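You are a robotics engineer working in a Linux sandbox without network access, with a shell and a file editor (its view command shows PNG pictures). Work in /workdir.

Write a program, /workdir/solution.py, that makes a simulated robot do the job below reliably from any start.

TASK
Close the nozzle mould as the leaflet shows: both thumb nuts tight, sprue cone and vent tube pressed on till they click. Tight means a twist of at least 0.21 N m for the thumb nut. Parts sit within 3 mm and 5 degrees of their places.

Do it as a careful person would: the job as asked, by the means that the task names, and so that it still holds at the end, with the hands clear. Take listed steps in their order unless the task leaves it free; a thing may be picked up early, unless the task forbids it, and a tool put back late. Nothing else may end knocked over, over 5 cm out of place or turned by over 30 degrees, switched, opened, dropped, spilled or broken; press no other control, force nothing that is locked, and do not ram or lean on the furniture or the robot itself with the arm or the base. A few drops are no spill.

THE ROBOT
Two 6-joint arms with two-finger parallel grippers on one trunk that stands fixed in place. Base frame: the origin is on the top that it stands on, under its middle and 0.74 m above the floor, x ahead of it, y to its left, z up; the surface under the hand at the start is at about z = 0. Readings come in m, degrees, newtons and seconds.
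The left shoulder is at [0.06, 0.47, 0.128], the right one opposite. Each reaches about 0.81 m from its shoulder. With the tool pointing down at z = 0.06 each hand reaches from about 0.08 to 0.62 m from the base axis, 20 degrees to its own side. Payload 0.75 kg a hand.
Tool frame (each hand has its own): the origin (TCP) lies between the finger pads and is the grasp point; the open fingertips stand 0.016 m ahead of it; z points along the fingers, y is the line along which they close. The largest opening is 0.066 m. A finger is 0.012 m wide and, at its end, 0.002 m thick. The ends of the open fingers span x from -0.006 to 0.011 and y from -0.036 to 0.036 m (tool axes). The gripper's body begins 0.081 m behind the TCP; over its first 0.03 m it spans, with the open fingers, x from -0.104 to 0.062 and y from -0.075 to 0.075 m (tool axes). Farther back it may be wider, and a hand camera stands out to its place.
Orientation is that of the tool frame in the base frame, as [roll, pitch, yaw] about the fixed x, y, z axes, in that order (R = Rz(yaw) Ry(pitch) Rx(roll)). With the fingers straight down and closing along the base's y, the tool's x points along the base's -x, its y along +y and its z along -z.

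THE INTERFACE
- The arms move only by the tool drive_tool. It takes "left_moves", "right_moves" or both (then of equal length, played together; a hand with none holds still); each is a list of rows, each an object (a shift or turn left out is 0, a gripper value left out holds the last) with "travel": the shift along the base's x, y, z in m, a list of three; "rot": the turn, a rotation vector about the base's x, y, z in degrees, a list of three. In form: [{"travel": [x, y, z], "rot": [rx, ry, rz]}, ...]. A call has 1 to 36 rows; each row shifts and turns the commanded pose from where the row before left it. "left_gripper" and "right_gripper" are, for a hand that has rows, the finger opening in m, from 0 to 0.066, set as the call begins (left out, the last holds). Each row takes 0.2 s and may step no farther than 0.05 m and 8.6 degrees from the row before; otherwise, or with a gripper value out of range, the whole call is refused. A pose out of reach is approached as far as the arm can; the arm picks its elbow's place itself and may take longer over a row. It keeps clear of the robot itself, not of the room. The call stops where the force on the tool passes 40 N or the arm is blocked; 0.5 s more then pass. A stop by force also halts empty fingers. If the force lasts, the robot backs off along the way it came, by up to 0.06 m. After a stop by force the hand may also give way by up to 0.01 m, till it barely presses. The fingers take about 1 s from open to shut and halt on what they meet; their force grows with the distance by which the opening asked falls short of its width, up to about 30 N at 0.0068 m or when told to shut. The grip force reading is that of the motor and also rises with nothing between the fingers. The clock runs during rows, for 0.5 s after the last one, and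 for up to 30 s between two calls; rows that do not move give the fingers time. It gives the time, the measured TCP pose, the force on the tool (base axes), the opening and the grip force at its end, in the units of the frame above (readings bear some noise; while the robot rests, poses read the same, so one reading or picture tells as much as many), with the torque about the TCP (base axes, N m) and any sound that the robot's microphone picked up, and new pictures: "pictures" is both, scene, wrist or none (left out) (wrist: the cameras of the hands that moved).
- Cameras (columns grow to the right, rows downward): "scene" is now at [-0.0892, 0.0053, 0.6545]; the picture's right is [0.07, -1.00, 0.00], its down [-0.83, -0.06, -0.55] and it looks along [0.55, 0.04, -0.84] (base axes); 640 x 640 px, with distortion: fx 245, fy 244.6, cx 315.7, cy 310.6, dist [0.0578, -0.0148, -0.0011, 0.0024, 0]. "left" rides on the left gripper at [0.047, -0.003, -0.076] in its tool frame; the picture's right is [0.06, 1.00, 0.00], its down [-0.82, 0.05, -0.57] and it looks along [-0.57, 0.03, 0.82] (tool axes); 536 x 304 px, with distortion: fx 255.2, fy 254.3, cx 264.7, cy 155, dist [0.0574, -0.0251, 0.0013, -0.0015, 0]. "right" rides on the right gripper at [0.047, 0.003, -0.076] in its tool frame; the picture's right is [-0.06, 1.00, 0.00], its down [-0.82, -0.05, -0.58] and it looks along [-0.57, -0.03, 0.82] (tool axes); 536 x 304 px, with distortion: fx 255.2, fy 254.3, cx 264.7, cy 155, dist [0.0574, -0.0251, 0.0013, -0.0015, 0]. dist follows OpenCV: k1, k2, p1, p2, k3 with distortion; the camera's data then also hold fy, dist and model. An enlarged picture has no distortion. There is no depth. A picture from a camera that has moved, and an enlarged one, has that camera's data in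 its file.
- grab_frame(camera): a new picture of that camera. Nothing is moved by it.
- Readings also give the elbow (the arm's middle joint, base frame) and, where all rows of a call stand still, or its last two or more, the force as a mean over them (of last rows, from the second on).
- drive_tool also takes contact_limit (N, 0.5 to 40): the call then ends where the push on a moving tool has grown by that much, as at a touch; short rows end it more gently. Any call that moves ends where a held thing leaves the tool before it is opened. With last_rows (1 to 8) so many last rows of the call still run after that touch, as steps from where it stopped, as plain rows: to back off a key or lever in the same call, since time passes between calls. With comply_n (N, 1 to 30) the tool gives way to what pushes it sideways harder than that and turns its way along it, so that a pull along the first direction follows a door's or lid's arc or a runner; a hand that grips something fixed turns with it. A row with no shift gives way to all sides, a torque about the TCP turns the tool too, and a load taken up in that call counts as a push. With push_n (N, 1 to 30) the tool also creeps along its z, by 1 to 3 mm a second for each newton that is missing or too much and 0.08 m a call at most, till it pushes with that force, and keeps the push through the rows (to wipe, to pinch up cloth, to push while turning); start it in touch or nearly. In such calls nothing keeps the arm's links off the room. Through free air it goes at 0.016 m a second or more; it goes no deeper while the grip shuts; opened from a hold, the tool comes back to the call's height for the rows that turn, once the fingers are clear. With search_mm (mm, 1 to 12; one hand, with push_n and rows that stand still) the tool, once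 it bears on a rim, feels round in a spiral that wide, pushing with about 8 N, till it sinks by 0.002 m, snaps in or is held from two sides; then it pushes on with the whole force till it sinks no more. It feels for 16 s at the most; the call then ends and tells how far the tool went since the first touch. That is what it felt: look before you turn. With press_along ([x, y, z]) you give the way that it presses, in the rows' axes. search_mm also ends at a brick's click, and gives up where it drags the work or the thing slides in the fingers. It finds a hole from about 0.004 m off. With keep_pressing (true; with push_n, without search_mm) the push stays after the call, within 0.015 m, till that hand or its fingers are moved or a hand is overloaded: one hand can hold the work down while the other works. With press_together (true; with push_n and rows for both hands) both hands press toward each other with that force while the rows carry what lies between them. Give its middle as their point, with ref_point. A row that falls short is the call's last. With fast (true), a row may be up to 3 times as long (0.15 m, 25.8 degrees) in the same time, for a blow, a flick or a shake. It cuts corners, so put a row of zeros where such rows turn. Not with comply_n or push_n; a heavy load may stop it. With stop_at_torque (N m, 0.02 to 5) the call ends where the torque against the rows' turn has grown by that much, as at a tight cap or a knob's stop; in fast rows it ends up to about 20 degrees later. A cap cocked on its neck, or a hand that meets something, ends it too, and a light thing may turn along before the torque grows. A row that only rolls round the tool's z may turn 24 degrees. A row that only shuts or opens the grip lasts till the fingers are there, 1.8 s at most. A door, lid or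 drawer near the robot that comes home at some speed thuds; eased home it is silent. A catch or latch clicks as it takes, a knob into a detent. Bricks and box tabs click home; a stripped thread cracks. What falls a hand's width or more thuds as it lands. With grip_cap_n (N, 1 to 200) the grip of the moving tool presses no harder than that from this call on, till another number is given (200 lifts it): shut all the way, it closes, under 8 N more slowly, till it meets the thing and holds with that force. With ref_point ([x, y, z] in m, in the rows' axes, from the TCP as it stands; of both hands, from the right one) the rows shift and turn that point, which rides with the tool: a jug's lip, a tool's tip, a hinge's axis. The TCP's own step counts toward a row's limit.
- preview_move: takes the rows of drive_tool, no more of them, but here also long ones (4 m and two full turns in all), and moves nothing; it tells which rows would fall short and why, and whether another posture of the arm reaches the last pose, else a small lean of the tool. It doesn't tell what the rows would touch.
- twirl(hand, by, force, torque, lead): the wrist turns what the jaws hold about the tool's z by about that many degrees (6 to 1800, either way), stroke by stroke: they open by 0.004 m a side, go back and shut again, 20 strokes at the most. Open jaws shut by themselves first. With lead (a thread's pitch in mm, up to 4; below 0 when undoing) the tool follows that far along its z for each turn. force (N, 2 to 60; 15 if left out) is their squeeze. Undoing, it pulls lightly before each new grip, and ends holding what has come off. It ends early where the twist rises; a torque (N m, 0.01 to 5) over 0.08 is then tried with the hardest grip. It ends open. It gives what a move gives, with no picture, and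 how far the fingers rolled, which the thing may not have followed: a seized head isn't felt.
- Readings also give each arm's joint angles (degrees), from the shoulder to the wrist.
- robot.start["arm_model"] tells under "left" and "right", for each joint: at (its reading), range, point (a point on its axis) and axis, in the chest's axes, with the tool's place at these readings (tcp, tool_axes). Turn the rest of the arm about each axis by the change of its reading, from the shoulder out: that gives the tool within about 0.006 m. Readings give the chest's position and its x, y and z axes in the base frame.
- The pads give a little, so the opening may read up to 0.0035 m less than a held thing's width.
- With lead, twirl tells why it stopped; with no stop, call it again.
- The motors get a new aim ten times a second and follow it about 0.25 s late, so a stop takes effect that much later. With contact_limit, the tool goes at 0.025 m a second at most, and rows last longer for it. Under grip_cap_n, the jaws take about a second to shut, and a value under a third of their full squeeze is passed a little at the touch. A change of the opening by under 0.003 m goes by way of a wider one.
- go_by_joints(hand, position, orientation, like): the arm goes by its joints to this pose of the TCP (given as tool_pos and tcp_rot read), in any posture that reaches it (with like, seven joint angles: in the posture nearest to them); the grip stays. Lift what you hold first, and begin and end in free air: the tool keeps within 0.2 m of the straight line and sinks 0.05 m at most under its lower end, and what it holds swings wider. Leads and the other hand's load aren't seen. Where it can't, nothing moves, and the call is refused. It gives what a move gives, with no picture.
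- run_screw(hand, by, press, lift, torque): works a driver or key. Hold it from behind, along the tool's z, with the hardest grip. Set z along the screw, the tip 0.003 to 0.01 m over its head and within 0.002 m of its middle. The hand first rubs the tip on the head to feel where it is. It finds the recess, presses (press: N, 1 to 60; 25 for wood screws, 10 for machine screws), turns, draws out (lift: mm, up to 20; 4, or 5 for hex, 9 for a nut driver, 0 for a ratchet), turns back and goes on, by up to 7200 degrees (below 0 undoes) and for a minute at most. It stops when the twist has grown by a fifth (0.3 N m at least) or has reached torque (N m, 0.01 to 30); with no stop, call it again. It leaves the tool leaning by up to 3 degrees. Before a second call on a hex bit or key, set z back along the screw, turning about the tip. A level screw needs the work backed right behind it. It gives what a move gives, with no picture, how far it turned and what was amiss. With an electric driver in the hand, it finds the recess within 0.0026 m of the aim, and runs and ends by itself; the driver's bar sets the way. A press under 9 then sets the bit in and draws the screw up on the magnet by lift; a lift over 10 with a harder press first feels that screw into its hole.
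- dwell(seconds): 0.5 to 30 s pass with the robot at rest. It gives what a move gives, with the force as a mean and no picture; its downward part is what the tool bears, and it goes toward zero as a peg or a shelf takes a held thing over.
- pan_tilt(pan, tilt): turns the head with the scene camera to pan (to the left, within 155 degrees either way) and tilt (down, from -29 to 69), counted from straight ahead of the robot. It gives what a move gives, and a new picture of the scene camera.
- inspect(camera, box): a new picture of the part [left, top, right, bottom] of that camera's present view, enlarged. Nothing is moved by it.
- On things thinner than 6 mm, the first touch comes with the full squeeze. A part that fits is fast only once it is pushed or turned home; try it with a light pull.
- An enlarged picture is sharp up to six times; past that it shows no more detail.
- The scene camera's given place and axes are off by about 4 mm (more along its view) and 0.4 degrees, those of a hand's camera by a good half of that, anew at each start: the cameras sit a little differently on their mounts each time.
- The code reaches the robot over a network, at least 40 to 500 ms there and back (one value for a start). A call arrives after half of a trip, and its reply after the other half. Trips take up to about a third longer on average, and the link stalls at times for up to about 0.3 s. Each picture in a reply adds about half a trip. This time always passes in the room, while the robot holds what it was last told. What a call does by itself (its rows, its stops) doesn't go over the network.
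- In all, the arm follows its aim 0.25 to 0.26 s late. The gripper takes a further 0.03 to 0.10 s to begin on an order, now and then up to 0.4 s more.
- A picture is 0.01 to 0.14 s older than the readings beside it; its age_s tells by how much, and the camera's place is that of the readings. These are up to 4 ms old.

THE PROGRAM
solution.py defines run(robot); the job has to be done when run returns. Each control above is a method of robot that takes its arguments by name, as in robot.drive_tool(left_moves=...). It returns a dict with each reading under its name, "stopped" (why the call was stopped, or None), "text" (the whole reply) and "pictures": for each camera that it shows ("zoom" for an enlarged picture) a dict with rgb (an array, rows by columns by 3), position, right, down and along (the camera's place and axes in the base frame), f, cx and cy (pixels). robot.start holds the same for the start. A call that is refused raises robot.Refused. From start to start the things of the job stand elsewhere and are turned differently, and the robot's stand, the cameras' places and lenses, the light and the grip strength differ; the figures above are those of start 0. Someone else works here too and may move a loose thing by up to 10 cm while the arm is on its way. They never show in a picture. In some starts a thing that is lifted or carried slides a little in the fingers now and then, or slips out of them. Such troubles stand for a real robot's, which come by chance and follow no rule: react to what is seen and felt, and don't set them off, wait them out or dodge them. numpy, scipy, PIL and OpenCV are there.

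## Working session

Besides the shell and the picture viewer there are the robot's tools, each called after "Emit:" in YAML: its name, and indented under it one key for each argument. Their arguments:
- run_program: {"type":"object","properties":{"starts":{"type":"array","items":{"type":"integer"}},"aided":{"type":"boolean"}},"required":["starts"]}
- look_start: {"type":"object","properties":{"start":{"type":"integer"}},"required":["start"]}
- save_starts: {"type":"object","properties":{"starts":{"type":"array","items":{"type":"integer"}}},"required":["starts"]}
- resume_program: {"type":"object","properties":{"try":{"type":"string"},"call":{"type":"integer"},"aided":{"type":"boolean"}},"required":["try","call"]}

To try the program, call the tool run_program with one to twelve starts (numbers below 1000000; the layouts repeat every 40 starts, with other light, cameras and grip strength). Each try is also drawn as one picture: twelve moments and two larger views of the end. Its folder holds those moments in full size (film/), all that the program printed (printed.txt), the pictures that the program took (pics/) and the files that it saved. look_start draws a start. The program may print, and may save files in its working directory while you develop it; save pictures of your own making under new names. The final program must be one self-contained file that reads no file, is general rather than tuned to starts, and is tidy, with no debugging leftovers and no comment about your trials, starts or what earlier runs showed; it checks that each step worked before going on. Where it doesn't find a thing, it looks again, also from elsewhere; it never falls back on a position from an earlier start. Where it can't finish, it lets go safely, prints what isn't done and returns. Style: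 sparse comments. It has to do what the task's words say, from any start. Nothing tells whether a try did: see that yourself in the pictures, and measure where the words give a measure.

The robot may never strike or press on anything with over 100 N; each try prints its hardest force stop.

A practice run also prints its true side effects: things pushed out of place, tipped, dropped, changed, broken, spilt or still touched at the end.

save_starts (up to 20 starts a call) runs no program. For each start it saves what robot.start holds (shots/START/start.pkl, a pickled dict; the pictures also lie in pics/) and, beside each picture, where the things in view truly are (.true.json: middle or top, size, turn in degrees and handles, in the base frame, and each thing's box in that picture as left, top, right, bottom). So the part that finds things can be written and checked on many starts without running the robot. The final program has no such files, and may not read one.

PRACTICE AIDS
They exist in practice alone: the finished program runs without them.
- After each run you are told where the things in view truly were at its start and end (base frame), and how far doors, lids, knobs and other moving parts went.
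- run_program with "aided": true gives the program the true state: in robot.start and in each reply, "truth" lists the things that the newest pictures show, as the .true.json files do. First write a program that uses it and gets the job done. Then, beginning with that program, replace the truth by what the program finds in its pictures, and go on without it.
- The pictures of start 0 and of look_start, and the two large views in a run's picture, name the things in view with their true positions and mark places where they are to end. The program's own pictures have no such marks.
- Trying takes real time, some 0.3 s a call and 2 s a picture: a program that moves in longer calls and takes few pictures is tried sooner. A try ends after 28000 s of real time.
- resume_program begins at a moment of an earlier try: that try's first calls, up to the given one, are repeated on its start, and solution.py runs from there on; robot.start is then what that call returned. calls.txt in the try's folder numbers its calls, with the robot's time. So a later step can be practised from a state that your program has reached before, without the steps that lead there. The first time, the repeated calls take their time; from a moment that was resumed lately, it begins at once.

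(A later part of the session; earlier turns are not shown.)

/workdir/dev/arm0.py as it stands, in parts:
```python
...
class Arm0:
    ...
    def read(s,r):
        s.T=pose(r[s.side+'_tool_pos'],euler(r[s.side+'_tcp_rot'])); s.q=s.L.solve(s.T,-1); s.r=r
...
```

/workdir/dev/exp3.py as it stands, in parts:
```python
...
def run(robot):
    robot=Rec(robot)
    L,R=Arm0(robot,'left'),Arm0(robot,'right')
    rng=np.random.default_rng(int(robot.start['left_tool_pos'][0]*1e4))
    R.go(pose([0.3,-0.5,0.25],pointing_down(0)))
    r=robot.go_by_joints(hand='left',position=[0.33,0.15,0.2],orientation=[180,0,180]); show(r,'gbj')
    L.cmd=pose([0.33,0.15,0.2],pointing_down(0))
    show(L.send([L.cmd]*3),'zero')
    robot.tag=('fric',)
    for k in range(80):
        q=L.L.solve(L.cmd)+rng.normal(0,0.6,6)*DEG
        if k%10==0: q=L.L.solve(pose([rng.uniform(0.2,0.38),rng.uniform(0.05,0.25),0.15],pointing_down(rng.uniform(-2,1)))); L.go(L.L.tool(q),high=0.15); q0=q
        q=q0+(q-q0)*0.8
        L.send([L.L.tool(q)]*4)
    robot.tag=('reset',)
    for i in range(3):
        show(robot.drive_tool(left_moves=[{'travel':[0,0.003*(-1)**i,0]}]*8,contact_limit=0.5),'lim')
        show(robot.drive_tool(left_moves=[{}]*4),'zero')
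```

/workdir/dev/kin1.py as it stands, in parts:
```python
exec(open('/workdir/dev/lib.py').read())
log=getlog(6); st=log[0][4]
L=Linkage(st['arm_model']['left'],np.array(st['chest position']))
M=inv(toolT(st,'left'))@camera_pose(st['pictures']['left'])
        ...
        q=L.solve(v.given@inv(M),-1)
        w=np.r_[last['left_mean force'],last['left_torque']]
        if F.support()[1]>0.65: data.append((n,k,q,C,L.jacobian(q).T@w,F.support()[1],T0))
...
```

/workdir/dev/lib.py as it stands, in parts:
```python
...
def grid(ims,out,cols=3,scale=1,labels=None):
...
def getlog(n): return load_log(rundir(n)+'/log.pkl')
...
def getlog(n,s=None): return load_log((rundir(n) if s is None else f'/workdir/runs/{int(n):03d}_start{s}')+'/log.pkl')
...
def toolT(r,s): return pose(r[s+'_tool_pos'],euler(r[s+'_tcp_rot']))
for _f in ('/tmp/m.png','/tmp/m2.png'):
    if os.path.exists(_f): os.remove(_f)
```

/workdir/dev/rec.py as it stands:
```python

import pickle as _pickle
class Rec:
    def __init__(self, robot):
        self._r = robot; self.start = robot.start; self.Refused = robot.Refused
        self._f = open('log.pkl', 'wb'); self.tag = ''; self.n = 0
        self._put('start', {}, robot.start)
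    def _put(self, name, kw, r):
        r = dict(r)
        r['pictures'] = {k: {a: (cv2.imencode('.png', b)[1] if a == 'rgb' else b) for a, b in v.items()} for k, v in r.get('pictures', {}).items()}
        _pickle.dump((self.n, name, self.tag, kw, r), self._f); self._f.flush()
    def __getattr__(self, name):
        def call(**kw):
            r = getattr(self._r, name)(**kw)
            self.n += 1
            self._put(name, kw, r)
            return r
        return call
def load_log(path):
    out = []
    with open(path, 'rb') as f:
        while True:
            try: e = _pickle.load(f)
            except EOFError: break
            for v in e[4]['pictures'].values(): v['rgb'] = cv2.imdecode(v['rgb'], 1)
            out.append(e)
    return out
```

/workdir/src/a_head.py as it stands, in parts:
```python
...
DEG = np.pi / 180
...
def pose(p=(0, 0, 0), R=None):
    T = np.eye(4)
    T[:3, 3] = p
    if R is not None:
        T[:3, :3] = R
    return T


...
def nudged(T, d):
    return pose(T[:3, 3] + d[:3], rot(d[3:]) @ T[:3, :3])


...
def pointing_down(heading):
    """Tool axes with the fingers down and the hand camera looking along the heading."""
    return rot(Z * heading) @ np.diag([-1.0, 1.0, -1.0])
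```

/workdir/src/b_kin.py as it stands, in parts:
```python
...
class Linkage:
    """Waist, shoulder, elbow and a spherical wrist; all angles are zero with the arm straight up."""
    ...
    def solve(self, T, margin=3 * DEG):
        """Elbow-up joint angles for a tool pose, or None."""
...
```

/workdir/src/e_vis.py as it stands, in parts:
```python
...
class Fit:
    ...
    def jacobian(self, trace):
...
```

Emit:
run_program:
  starts: [2,3,9]
  aided: true

```text
start 2: the program ran to its end; ended at 187 s after 97 calls; force stops 0; side effects: none; picture: runs/008_start2/film.png
truly, at the start (base frame, m): oval core middle [0.213, -0.064, 0.025], turned -170.0 degrees; mould half middle [0.085, 0.287, 0.028], turned 30.0 degrees; flange clip middle [0.207, 0.326, 0.022], turned 151.0 degrees; mould half middle [0.263, 0.43, 0.028], turned 79.0 degrees; flange clip middle [0.343, -0.152, 0.022], turned 26.0 degrees; mould lid middle [0.394, 0.315, 0.01], turned -91.0 degrees; thumb nut middle [0.218, -0.005, 0.008], turned -46.0 degrees; thumb nut middle [0.114, 0.052, 0.008], turned -22.0 degrees; sprue cone middle [0.087, -0.083, 0.019], turned 158.0 degrees; vent tube middle [0.412, -0.066, 0.02], turned 152.0 degrees; mould base plate middle [0.23, 0.15, 0.048], turned -90.0 degrees; leaflet middle [0.558, 0.096, 0.133], turned -90.0 degrees
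truly, at the end (base frame, m): oval core middle [0.213, -0.064, 0.025], turned -170.0 degrees; mould half middle [0.085, 0.287, 0.028], turned 30.0 degrees; flange clip middle [0.207, 0.326, 0.022], turned 151.0 degrees; mould half middle [0.263, 0.43, 0.028], turned 79.0 degrees; flange clip middle [0.343, -0.152, 0.022], turned 26.0 degrees; mould lid middle [0.394, 0.315, 0.01], turned -91.0 degrees; thumb nut middle [0.218, -0.005, 0.008], turned -46.0 degrees; thumb nut middle [0.114, 0.052, 0.008], turned -22.0 degrees; sprue cone middle [0.087, -0.083, 0.019], turned 158.0 degrees; vent tube middle [0.412, -0.066, 0.02], turned 152.0 degrees; mould base plate middle [0.23, 0.15, 0.048], turned -90.0 degrees; leaflet middle [0.558, 0.096, 0.133], turned -90.0 degrees
gbj 6.2 [0.3285, 0.1496, 0.1985] [179.4, -0.4, 179.8] [0.9, -0.6, 2.2] []
zero 7.8 [0.3285, 0.1497, 0.198] [179.4, -0.4, 179.8] [0.06, -0.67, 3.03] []
lim 179.1 [0.3223, 0.1405, 0.1469] [-179.3, -1.7, -127.9] [-1.4, 2.2, -0.9] ["stopped in row 3 (left hand): the force on the tool changed by as much as was asked; the commanded pose now lies on the row's line, as far along as the tool got"]
zero 180.9 [0.3224, 0.1402, 0.1473] [-179.2, -1.7, -127.9] [-2.55, 3.38, -2.48] []
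lim 182.3 [0.3228, 0.1392, 0.1486] [-179.0, -1.8, -127.9] [2.9, -4.4, 1.5] ["stopped in row 2 (left hand): the force on the tool changed by as much as was asked; the commanded pose now lies on the row's line, as far along as the tool got"]
zero 184.1 [0.3228, 0.1393, 0.1486] [-179.0, -1.8, -127.8] [1.12, -1.79, -0.17] []
lim 185.5 [0.3225, 0.1398, 0.1485] [-179.1, -1.7, -127.9] [-1.0, -0.5, -0.4] ["stopped in row 2 (left hand): the force on the tool changed by as much as was asked; the commanded pose now lies on the row's line, as far along as the tool got"]
zero 187.2 [0.3225, 0.1397, 0.1486] [-179.0, -1.7, -127.9] [-0.82, 0.61, -1.2] []

start 3: the program ran to its end; ended at 158 s after 97 calls; force stops 0; side effects: none; picture: runs/008_start3/film.png
truly, at the start (base frame, m): oval core middle [0.469, -0.256, 0.025], turned 147.0 degrees; mould half middle [0.475, 0.082, 0.028], turned -123.0 degrees; flange clip middle [0.222, 0.238, 0.022], turned 129.0 degrees; mould half middle [0.299, 0.271, 0.028], turned 76.0 degrees; flange clip middle [0.168, 0.148, 0.022], turned -20.0 degrees; mould lid middle [0.489, 0.288, 0.01], turned -101.0 degrees; thumb nut middle [0.453, -0.127, 0.008], turned -78.0 degrees; thumb nut middle [0.441, -0.03, 0.008], turned 163.0 degrees; sprue cone middle [0.17, -0.152, 0.019], turned 176.0 degrees; vent tube middle [0.431, -0.173, 0.02], turned 140.0 degrees; mould base plate middle [0.33, 0.05, 0.048], turned -90.0 degrees; leaflet middle [0.655, 0.114, 0.133], turned -89.0 degrees
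truly, at the end (base frame, m): oval core middle [0.469, -0.256, 0.025], turned 147.0 degrees; mould half middle [0.475, 0.082, 0.028], turned -123.0 degrees; flange clip middle [0.222, 0.238, 0.022], turned 129.0 degrees; mould half middle [0.299, 0.271, 0.028], turned 76.0 degrees; flange clip middle [0.168, 0.148, 0.022], turned -20.0 degrees; mould lid middle [0.489, 0.288, 0.01], turned -101.0 degrees; thumb nut middle [0.453, -0.127, 0.008], turned -78.0 degrees; thumb nut middle [0.441, -0.03, 0.008], turned 163.0 degrees; sprue cone middle [0.17, -0.152, 0.019], turned 176.0 degrees; vent tube middle [0.431, -0.173, 0.02], turned 140.0 degrees; mould base plate middle [0.33, 0.05, 0.048], turned -90.0 degrees; leaflet middle [0.655, 0.114, 0.133], turned -89.0 degrees
gbj 5.1 [0.3302, 0.1483, 0.1877] [178.6, -1.2, 180.0] [6.3, -7.1, 1.1] []
zero 6.4 [0.3301, 0.1486, 0.1876] [178.5, -1.2, 180.0] [5.5, -6.9, 1.37] []
lim 151.3 [0.3668, 0.2474, 0.138] [179.0, -0.7, -135.8] [-0.6, 1.7, -0.4] ["stopped in row 3 (left hand): the force on the tool changed by as much as was asked; the commanded pose now lies on the row's line, as far along as the tool got"]
zero 152.8 [0.3668, 0.2473, 0.138] [179.0, -0.7, -135.8] [-1.09, 1.43, -0.75] []
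lim 153.8 [0.3668, 0.2469, 0.1383] [179.1, -0.7, -135.7] [0.0, 0.4, 0.0] ["stopped in row 2 (left hand): the force on the tool changed by as much as was asked; the commanded pose now lies on the row's line, as far along as the tool got"]
zero 155.2 [0.3668, 0.2469, 0.1383] [179.0, -0.7, -135.7] [-0.91, 0.48, -0.25] []
lim 156.4 [0.3664, 0.248, 0.1374] [178.9, -0.7, -135.8] [-1.2, 1.0, -0.8] ["stopped in row 3 (left hand): the force on the tool changed by as much as was asked; the commanded pose now lies on the row's line, as far along as the tool got"]
zero 157.9 [0.3664, 0.2479, 0.1375] [178.9, -0.7, -135.8] [-1.8, 1.19, -1.38] []

start 9: the program ran to its end; ended at 155 s after 97 calls; force stops 0; side effects: none; picture: runs/008_start9/film.png
truly, at the start (base frame, m): oval core middle [0.438, 0.14, 0.025], turned 93.0 degrees; mould half middle [0.283, 0.433, 0.028], turned -88.0 degrees; flange clip middle [0.426, -0.303, 0.022], turned 25.0 degrees; mould half middle [0.151, 0.156, 0.028], turned -110.0 degrees; flange clip middle [0.4, -0.115, 0.022], turned 60.0 degrees; mould lid middle [0.444, 0.402, 0.01], turned -66.0 degrees; thumb nut middle [0.482, -0.007, 0.008], turned -133.0 degrees; thumb nut middle [0.269, -0.159, 0.008], turned 32.0 degrees; sprue cone middle [0.31, -0.09, 0.019], turned 130.0 degrees; vent tube middle [0.481, 0.177, 0.02], turned -62.0 degrees; mould base plate middle [0.33, 0.15, 0.048], turned -90.0 degrees; leaflet middle [0.651, 0.138, 0.133], turned -90.0 degrees
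truly, at the end (base frame, m): oval core middle [0.438, 0.14, 0.025], turned 93.0 degrees; mould half middle [0.283, 0.433, 0.028], turned -88.0 degrees; flange clip middle [0.426, -0.303, 0.022], turned 25.0 degrees; mould half middle [0.151, 0.156, 0.028], turned -110.0 degrees; flange clip middle [0.4, -0.115, 0.022], turned 60.0 degrees; mould lid middle [0.444, 0.402, 0.01], turned -66.0 degrees; thumb nut middle [0.482, -0.007, 0.008], turned -133.0 degrees; thumb nut middle [0.269, -0.159, 0.008], turned 32.0 degrees; sprue cone middle [0.31, -0.09, 0.019], turned 130.0 degrees; vent tube middle [0.481, 0.177, 0.02], turned -62.0 degrees; mould base plate middle [0.33, 0.15, 0.048], turned -90.0 degrees; leaflet middle [0.651, 0.138, 0.133], turned -90.0 degrees
gbj 5.2 [0.331, 0.1488, 0.1888] [178.7, -1.2, -180.0] [7.1, -7.2, 3.4] []
zero 6.5 [0.3308, 0.1499, 0.1879] [178.6, -1.2, -180.0] [5.02, -5.92, 1.37] []
lim 148.3 [0.347, 0.1037, 0.1422] [179.0, -0.8, 176.5] [-3.4, 4.5, -1.3] ["stopped in row 2 (left hand): the force on the tool changed by as much as was asked; the commanded pose now lies on the row's line, as far along as the tool got"]
zero 149.9 [0.347, 0.1036, 0.1424] [179.1, -0.8, 176.5] [-2.91, 4.08, -1.85] []
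lim 151.0 [0.3467, 0.1025, 0.1428] [179.1, -0.8, 176.5] [1.1, -0.3, -0.2] ["stopped in row 2 (left hand): the force on the tool changed by as much as was asked; the commanded pose now lies on the row's line, as far along as the tool got"]
zero 152.5 [0.3467, 0.1026, 0.1427] [179.1, -0.8, 176.5] [0.59, -1.06, 0.59] []
lim 153.7 [0.3465, 0.1029, 0.1423] [179.0, -0.8, 176.5] [-2.5, 3.0, -1.4] ["stopped in row 2 (left hand): the force on the tool changed by as much as was asked; the commanded pose now lies on the row's line, as far along as the tool got"]
zero 155.2 [0.3466, 0.1028, 0.1423] [179.0, -0.8, 176.5] [-2.01, 2.32, -0.66] []
```

```bash
cd /workdir && cat > dev/fric.py <<'EOF'
exec(open('/workdir/dev/lib.py').read())
np.set_printoptions(precision=3)
def plot(im,x,y,xr,yr,c):
    for a,b in zip(x,y): cv2.circle(im,(int(150+a/xr*150),int(150-b/yr*150)),2,c,-1)
ims=[]
for s in (2,3,9):
    log=getlog(8,s)
    st=log[0][4]; L=Linkage(st['arm_model']['left'],np.array(st['chest position']))
    cmd=pose([0.33,0.15,0.2],pointing_down(0)); D=[]; qp=None; W=[]
    for n,name,tag,kw,r in log:
        if name=='drive_tool' and 'left_moves' in kw:
            for row in kw['left_moves']: cmd=nudged(cmd,np.r_[row.get('travel',[0,0,0]),np.array(row.get('rot',[0,0,0]))*DEG])
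            q=L.solve(toolT(r,'left'),-1)
            if tag==('fric',): D.append(np.r_[(L.solve(cmd,-1)-q)/DEG,-L.jacobian(q).T@np.r_[r['left_mean force'],r['left_torque']],(q-qp)/DEG,q])
            qp=q
    D=np.array(D); e,t,m=D[:,:6],D[:,6:12],D[:,12:18]
    for j in range(6):
        im=np.full((300,300,3),255,np.uint8); im[150]=0; im[:,150]=0; im[:,0]=128; im[0]=128
        plot(im,np.clip(m[:,j],-1.4,1.4),e[:,j],1.5,2,(255,0,0)); plot(im,t[:,j],e[:,j],abs(t[:,j]).max(),2,(0,0,255)); cv2.putText(im,f'{abs(t[:,j]).max():.2f}',(5,290),0,0.5,(0,0,255)); ims.append(im)
grid(ims,'/tmp/m.png',6)
EOF
python3 dev/fric.py
```

```text
(no output)
```

View /tmp/m.png

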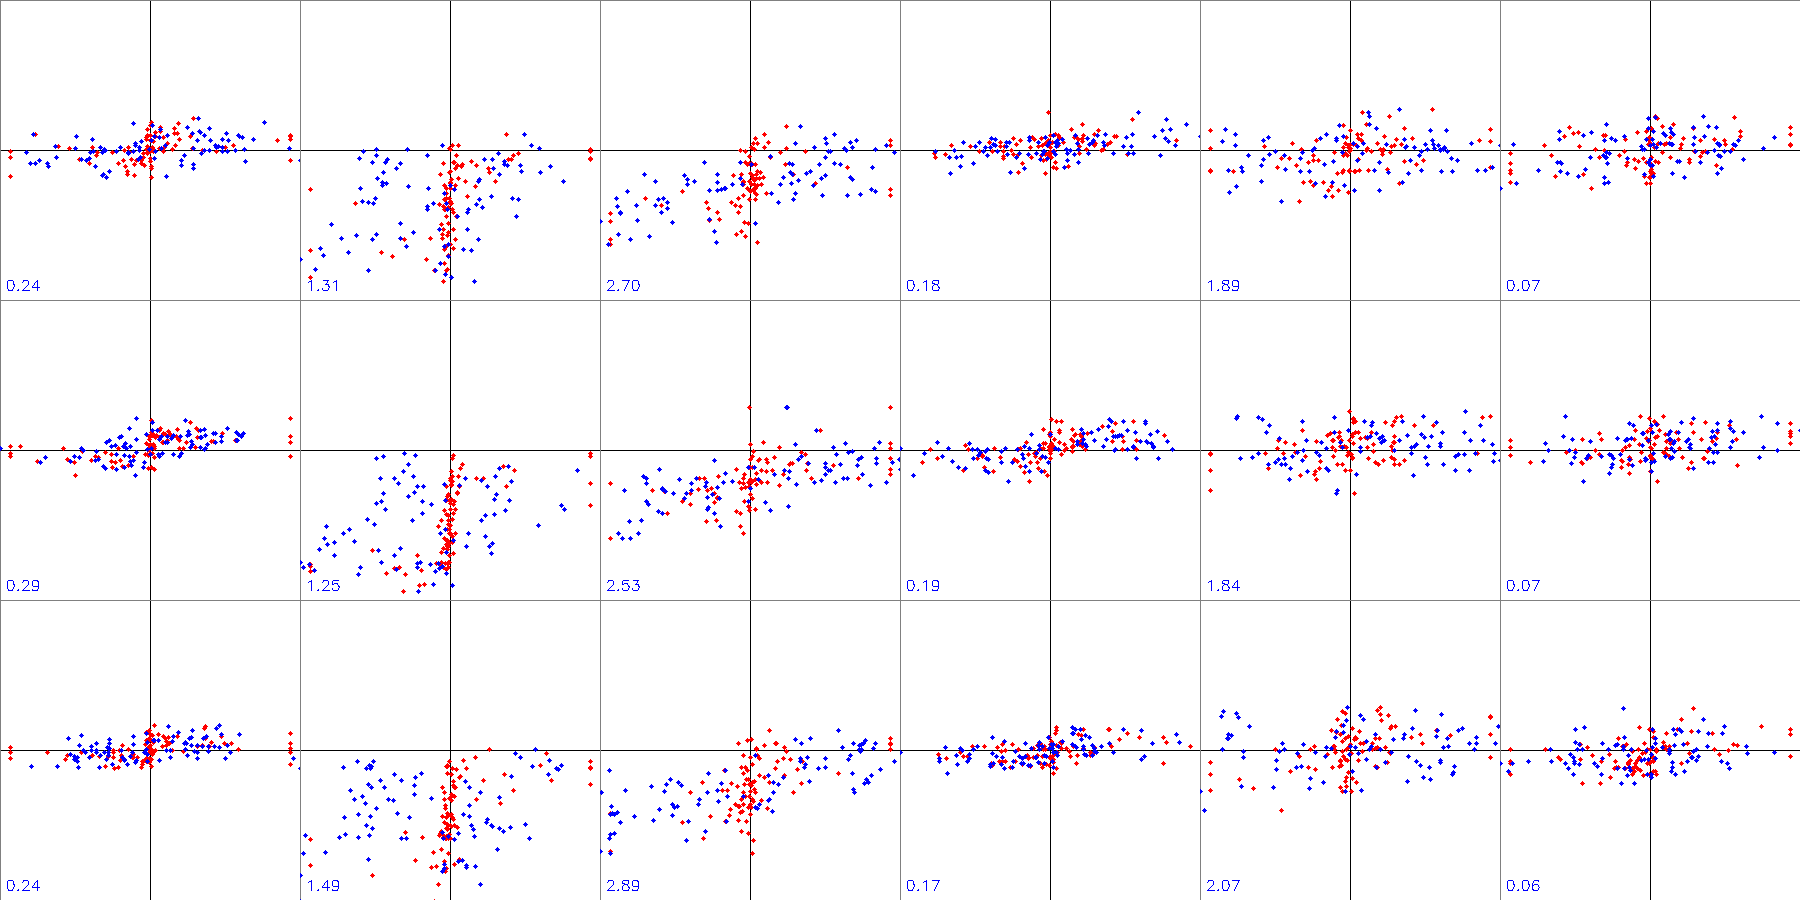

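```bash
cd /workdir && ls && wc -l src/*.py dev/*.py
```

```text
dev
mont.py
pics
runs
shots
solution.py
src
start0
   81 src/a_head.py
   56 src/b_kin.py
   97 src/c_mesh.py
   52 src/d_parts.py
  235 src/e_vis.py
   61 dev/arm0.py
   46 dev/dimfit.py
   27 dev/exp1.py
   48 dev/exp2.py
   22 dev/exp3.py
   20 dev/fric.py
   17 dev/kin1.py
   24 dev/kin2.py
   39 dev/lib.py
   45 dev/params.py
   27 dev/rec.py
  897 total
```

```bash
cd /workdir && cat src/a_head.py src/b_kin.py src/c_mesh.py src/d_parts.py
```

```text
"""Closes the nozzle mould: core, halves, clips, lid, thumb nuts, sprue cone, vent tube."""
import cv2
import numpy as np
from scipy.spatial import ConvexHull

MM = 1e-3
DEG = np.pi / 180
X, Y, Z = np.eye(3)


# ---------------------------------------------------------------- poses

def rot(v):
    return cv2.Rodrigues(np.asarray(v, float))[0]


def rotvec(R):
    v = np.array([R[2, 1] - R[1, 2], R[0, 2] - R[2, 0], R[1, 0] - R[0, 1]]) / 2
    s, c = np.linalg.norm(v), (np.trace(R[:3, :3]) - 1) / 2
    if c < -0.99:
        return cv2.Rodrigues(np.ascontiguousarray(R[:3, :3]))[0].ravel()
    return v if s < 1e-9 else v / s * np.arctan2(s, c)


def pose(p=(0, 0, 0), R=None):
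    T = np.eye(4)
    T[:3, 3] = p
    if R is not None:
        T[:3, :3] = R
    return T


def upright(x, y, z=0.0, yaw=0.0):
    return pose((x, y, z), rot(Z * yaw))


def inv(T):
    return pose(-T[:3, :3].T @ T[:3, 3], T[:3, :3].T)


def apply(T, p):
    return np.asarray(p, float) @ T[:3, :3].T + T[:3, 3]


def nudged(T, d):
    return pose(T[:3, 3] + d[:3], rot(d[3:]) @ T[:3, :3])


def shifted(T, v):
    return pose(T[:3, 3] + v, T[:3, :3])


def gap(A, B):
    """The shift and turn that lead from pose B to pose A."""
    return np.concatenate([A[:3, 3] - B[:3, 3], rotvec(A[:3, :3] @ B[:3, :3].T)])


def yaw_of(T):
    return np.arctan2(T[1, 0] - T[0, 1], T[0, 0] + T[1, 1])


def tilt_of(T):
    return np.arccos(np.clip(T[2, 2], -1, 1))


def wrap(a, period=2 * np.pi):
    return (a + period / 2) % period - period / 2


def norm(v):
    return np.linalg.norm(v, axis=-1)


def unit(v):
    v = np.asarray(v, float)
    return v / np.maximum(norm(v), 1e-12)[..., None]


def pointing_down(heading):
    """Tool axes with the fingers down and the hand camera looking along the heading."""
    return rot(Z * heading) @ np.diag([-1.0, 1.0, -1.0])


# ---------------------------------------------------------------- kinematics

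class Linkage:
    """Waist, shoulder, elbow and a spherical wrist; all angles are zero with the arm straight up."""

    def __init__(self, model, chest):
        use = [0, 1, 3, 4, 5, 6]
        point = np.array(model["point"])[use] + chest
        axis = np.array(model["axis"])[use]
        tcp = np.array(model["tcp"]) + chest
        R = np.array(model["tool_axes"]).T
        self.shoulder = point[1]
        self.upper, self.fore, self.hand = norm(point[2] - point[1]), norm(point[4] - point[2]), norm(tcp - point[4])
        self.limits = np.tile([-np.pi, np.pi], (6, 1))
        q = self.solve(pose(tcp, R), margin=0)
        self.sign = np.sign((self.frames(q)[1] * axis).sum(1))
        self.zero = q - self.sign * np.array(model["at"])[use] * DEG
        self.limits = np.sort(self.zero[:, None] + self.sign[:, None] * np.array(model["range"])[use] * DEG)

    def frames(self, q):
        """Points on the joint axes, the axes, and the tool's pose."""
        R0 = rot(Z * q[0])
        R1 = R0 @ rot(Y * q[1])
        R2 = R1 @ rot(Y * q[2])
        R3 = R2 @ rot(Z * q[3])
        R4 = R3 @ rot(Y * q[4])
        elbow = self.shoulder + R1[:, 2] * self.upper
        wrist = elbow + R2[:, 2] * self.fore
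        points = np.array([self.shoulder, self.shoulder, elbow, wrist, wrist, wrist])
        axes = np.array([Z, R0[:, 1], R0[:, 1], R2[:, 2], R3[:, 1], R4[:, 2]])
        return points, axes, pose(wrist + R4[:, 2] * self.hand, R4 @ rot(Z * q[5]))

    def tool(self, q):
        return self.frames(q)[2]

    def jacobian(self, q):
        points, axes, T = self.frames(q)
        return np.vstack([np.cross(axes, T[:3, 3] - points).T, axes.T])

    def solve(self, T, margin=3 * DEG):
        """Elbow-up joint angles for a tool pose, or None."""
        w = T[:3, 3] - T[:3, 2] * self.hand - self.shoulder
        c = (w @ w - self.upper ** 2 - self.fore ** 2) / (2 * self.upper * self.fore)
        if abs(c) > 1:
            return None
        waist, elbow = np.arctan2(w[1], w[0]), np.arccos(c)
        shoulder = (np.arctan2(np.hypot(w[0], w[1]), w[2])
                    - np.arctan2(self.fore * np.sin(elbow), self.upper + self.fore * c))
        M = (rot(Z * waist) @ rot(Y * (shoulder + elbow))).T @ T[:3, :3]
        q = np.array([waist, shoulder, elbow, np.arctan2(M[1, 2], M[0, 2]),
                      np.arccos(np.clip(M[2, 2], -1, 1)), np.arctan2(M[2, 1], -M[2, 0])])
        if np.any(q < self.limits[:, 0] + margin) or np.any(q > self.limits[:, 1] - margin):
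            return None
        return q


# ---------------------------------------------------------------- meshes

def ears(outline):
    """Triangles that fill a counter-clockwise outline."""
    def area(a, b, c):
        return (b[0] - a[0]) * (c[..., 1] - a[1]) - (b[1] - a[1]) * (c[..., 0] - a[0])

    left, out = list(range(len(outline))), []
    while len(left) > 3:
        for k in range(len(left)):
            ear = [left[k - 2], left[k - 1], left[k]]
            a, b, c = outline[ear]
            rest = outline[[i for i in left if i not in ear]]
            inside = np.minimum(np.minimum(area(a, b, rest), area(b, c, rest)), area(c, a, rest)) >= 0
            if area(a, b, c) > 0 and not inside.any():
                break
        out.append(ear)
        left.remove(ear[1])
    return np.array(out + [left])


def loft(levels, hollow=False, creases=True):
    """Triangles and edges of a stack of (outline, height) in mm; a hollow stack closes on itself."""
    rings = np.array([np.c_[o, np.full(len(o), z)] for o, z in levels]) * MM
    a = rings if hollow else rings[:-1]
    d = np.roll(rings, -1, 0) if hollow else rings[1:]
    b, c = np.roll(a, -1, 1), np.roll(d, -1, 1)
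    tris = [np.stack([a, b, c], 2).reshape(-1, 3, 3), np.stack([a, c, d], 2).reshape(-1, 3, 3)]
    faces = np.concatenate([unit(np.cross(c - a, d - b)), (a + b + c + d) / 4], 2)
    if hollow:
        below, above = np.roll(faces, 1, 0), faces
    else:
        fill = ears(rings[len(rings) // 2])
        tris += [rings[0][fill[:, ::-1]], rings[-1][fill]]
        foot, top = (np.tile(np.r_[n, r.mean(0)], (1, len(r), 1)) for n, r in ((-Z, rings[0]), (Z, rings[-1])))
        below, above = np.concatenate([foot, faces]), np.concatenate([faces, top])
    ends = np.concatenate([np.stack([a, d], 2), np.stack([rings, np.roll(rings, -1, 1)], 2)]).reshape(-1, 2, 3)
    sides = np.concatenate([np.stack([np.roll(faces, 1, 1), faces], 2), np.stack([below, above], 2)]).reshape(-1, 2, 6)
    sharp = ((sides[:, 0, :3] * sides[:, 1, :3]).sum(1) < np.cos(33 * DEG)) & creases
    return np.concatenate(tris), ends, sides[..., :3], sides[..., 3:], sharp


def mark(outline, z):
    """The rim of a hole in a level face."""
    p = np.c_[outline, np.full(len(outline), z)] * MM
    ends = np.stack([p, np.roll(p, -1, 0)], 1)
    return (np.zeros((0, 3, 3)), ends, np.tile(Z if z else -Z, (len(p), 2, 1)),
            np.tile(p.mean(0), (len(p), 2, 1)), np.ones(len(p), bool))


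def rect(x0, x1, y0, y1, inset=0.0):
    (x0, x1), (y0, y1) = np.sort([x0, x1]) + [inset, -inset], np.sort([y0, y1]) + [inset, -inset]
    return np.array([[x0, y0], [x1, y0], [x1, y1], [x0, y1]], float)


def oval(a, b, power=2.0, n=32, x=0.0):
    t = np.arange(n) * 2 * np.pi / n
    p = np.c_[np.cos(t), np.sin(t)].round(12)
    return np.sign(p) * np.abs(p) ** (2 / power) * [a, b] + [x, 0]


def block(x0, x1, y0, y1, profile, **kw):
    return loft([(rect(x0, x1, y0, y1, inset), z) for inset, z in profile], **kw)


def lathe(profile, x=0.0, n=32, **kw):
    return loft([(oval(r, r, n=n, x=x), z) for r, z in profile], **kw)


def rounded(z0, z1, r):
    steps = [(r * (1 - np.sin(t)), r * (1 - np.cos(t))) for t in np.linspace(0, np.pi / 2, 4)]
    return [(i, z0 + h) for i, h in steps] + [(i, z1 - h) for i, h in steps[::-1]]


class Shape:
    def __init__(self, *pieces):
        self.tris, self.ends, self.normals, self.beside, self.sharp = (np.concatenate(x) for x in zip(*pieces))
        corners = np.unique(self.tris.reshape(-1, 3), axis=0)
        self.hull = corners[ConvexHull(corners).vertices]
        self.low, self.high = corners.min(0), corners.max(0)
        self.middle = (self.low + self.high) / 2
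        self.radius = norm(corners - self.middle).max()


class Body:
    def __init__(self, shape, T=None, colour=None):
        self.shape, self.T, self.colour = shape, T, colour

    @property
    def middle(self):
        return apply(self.T, self.shape.middle)

    @property
    def hull(self):
        return apply(self.T, self.shape.hull)


# ---------------------------------------------------------------- the parts, in mm

DECK, STUD, STUD_TOP, SPRUE, VENT = 12.0, 78.5, 94.5, -20.0, 26.0


def plate_shape():
    pieces = [block(-104.25, 104.25, -54.05, 54.05, [(-0.1, 0), (0, DECK)]),
              block(-15, 15, -5, 5, [(0, DECK), (0, 25.5), (1.4, 27.2)])]
    fence = [(0, DECK), (0, 18.5), (1.4, 20.2)]
    for s in (1, -1):
        pieces.append(lathe([(4, DECK), (4, STUD_TOP - 1.6), (3, STUD_TOP)], x=s * STUD, n=24))
        pieces.append(block(-54, 54, s * 30.65, s * 38, fence))
        pieces += [block(e * 46.6, e * 54, s * 20, s * 30.65, fence) for e in (1, -1)]
    return Shape(*pieces)


def half_shape():
    outline = np.vstack([[[46, 0], [46, 30], [-46, 30], [-46, 0]], oval(33.9, 17.8, 2.8, 40)[20::-1]])
    flanges = [loft([(rect(s * 46, s * 64, 0, t), z) for t, z in ((9, 0), (9, 48), (6, 54))]) for s in (1, -1)]
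    return Shape(loft([(outline, 0), (outline, 56)]),
                 block(-6.7, 6.7, 27, 53.5, rounded(14.2, 53.8, 0.7), creases=False), *flanges)


def clip_shape():
    side = np.array([[11.5, 15.65], [-11.5, 15.65], [-11.5, 9.6], [4.45, 9.6]])
    return Shape(loft([(np.vstack([side, side[::-1] * [1, -1]]), z) for z in (0, 44)]))


def lid_shape():
    spigots = [lathe([(r, 10), (r, 18.6), (r - 0.9, 20), (bore, 20), (bore, 10)], x=x, n=24, hollow=True)
               for x, r, bore in ((SPRUE, 6.85, 4.77), (VENT, 4.35, 2.22))]
    holes = [mark(oval(4.85, 4.85, x=x), z) for x in (STUD, -STUD) for z in (0, 10)]
    return Shape(block(-94.9, 94.9, -24.95, 24.95, [(0, 0), (0, 10)]), *spigots, *holes)


def nut_shape():
    corners = oval(15, 15, n=10)
    head = (corners[:, None] + (np.roll(corners, -1, 0) - corners)[:, None] * np.arange(3)[:, None] / 3).reshape(-1, 2)
    collar, bore = oval(8, 8, n=30), oval(4.24, 4.24, n=30)
    return Shape(loft([(collar, 0), (collar, 5), (head, 5), (head, 16), (bore, 16), (bore, 0)], hollow=True))


SHAPES = {
    "plate": plate_shape(), "half": half_shape(), "clip": clip_shape(), "lid": lid_shape(), "nut": nut_shape(),
    "core": Shape(loft([(oval(29, 13.05, 2.85, 48), 0), (oval(26, 10.05, 2.85, 48), 50)])),
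    "cone": Shape(lathe([(12.05, 0), (12.05, 12), (21.05, 28), (21.05, 38), (18.87, 38), (18.87, 30), (5, 14.8),
                         (5, 12), (7.2, 12), (7.2, 0)], hollow=True)),
    "tube": Shape(lathe([(7.82, 0), (7.82, 40), (4.72, 40), (4.72, 0)], hollow=True)),
}
PAINT = {"core": "green", "half": "orange", "clip": "blue", "nut": "yellow", "tube": "red"}
```

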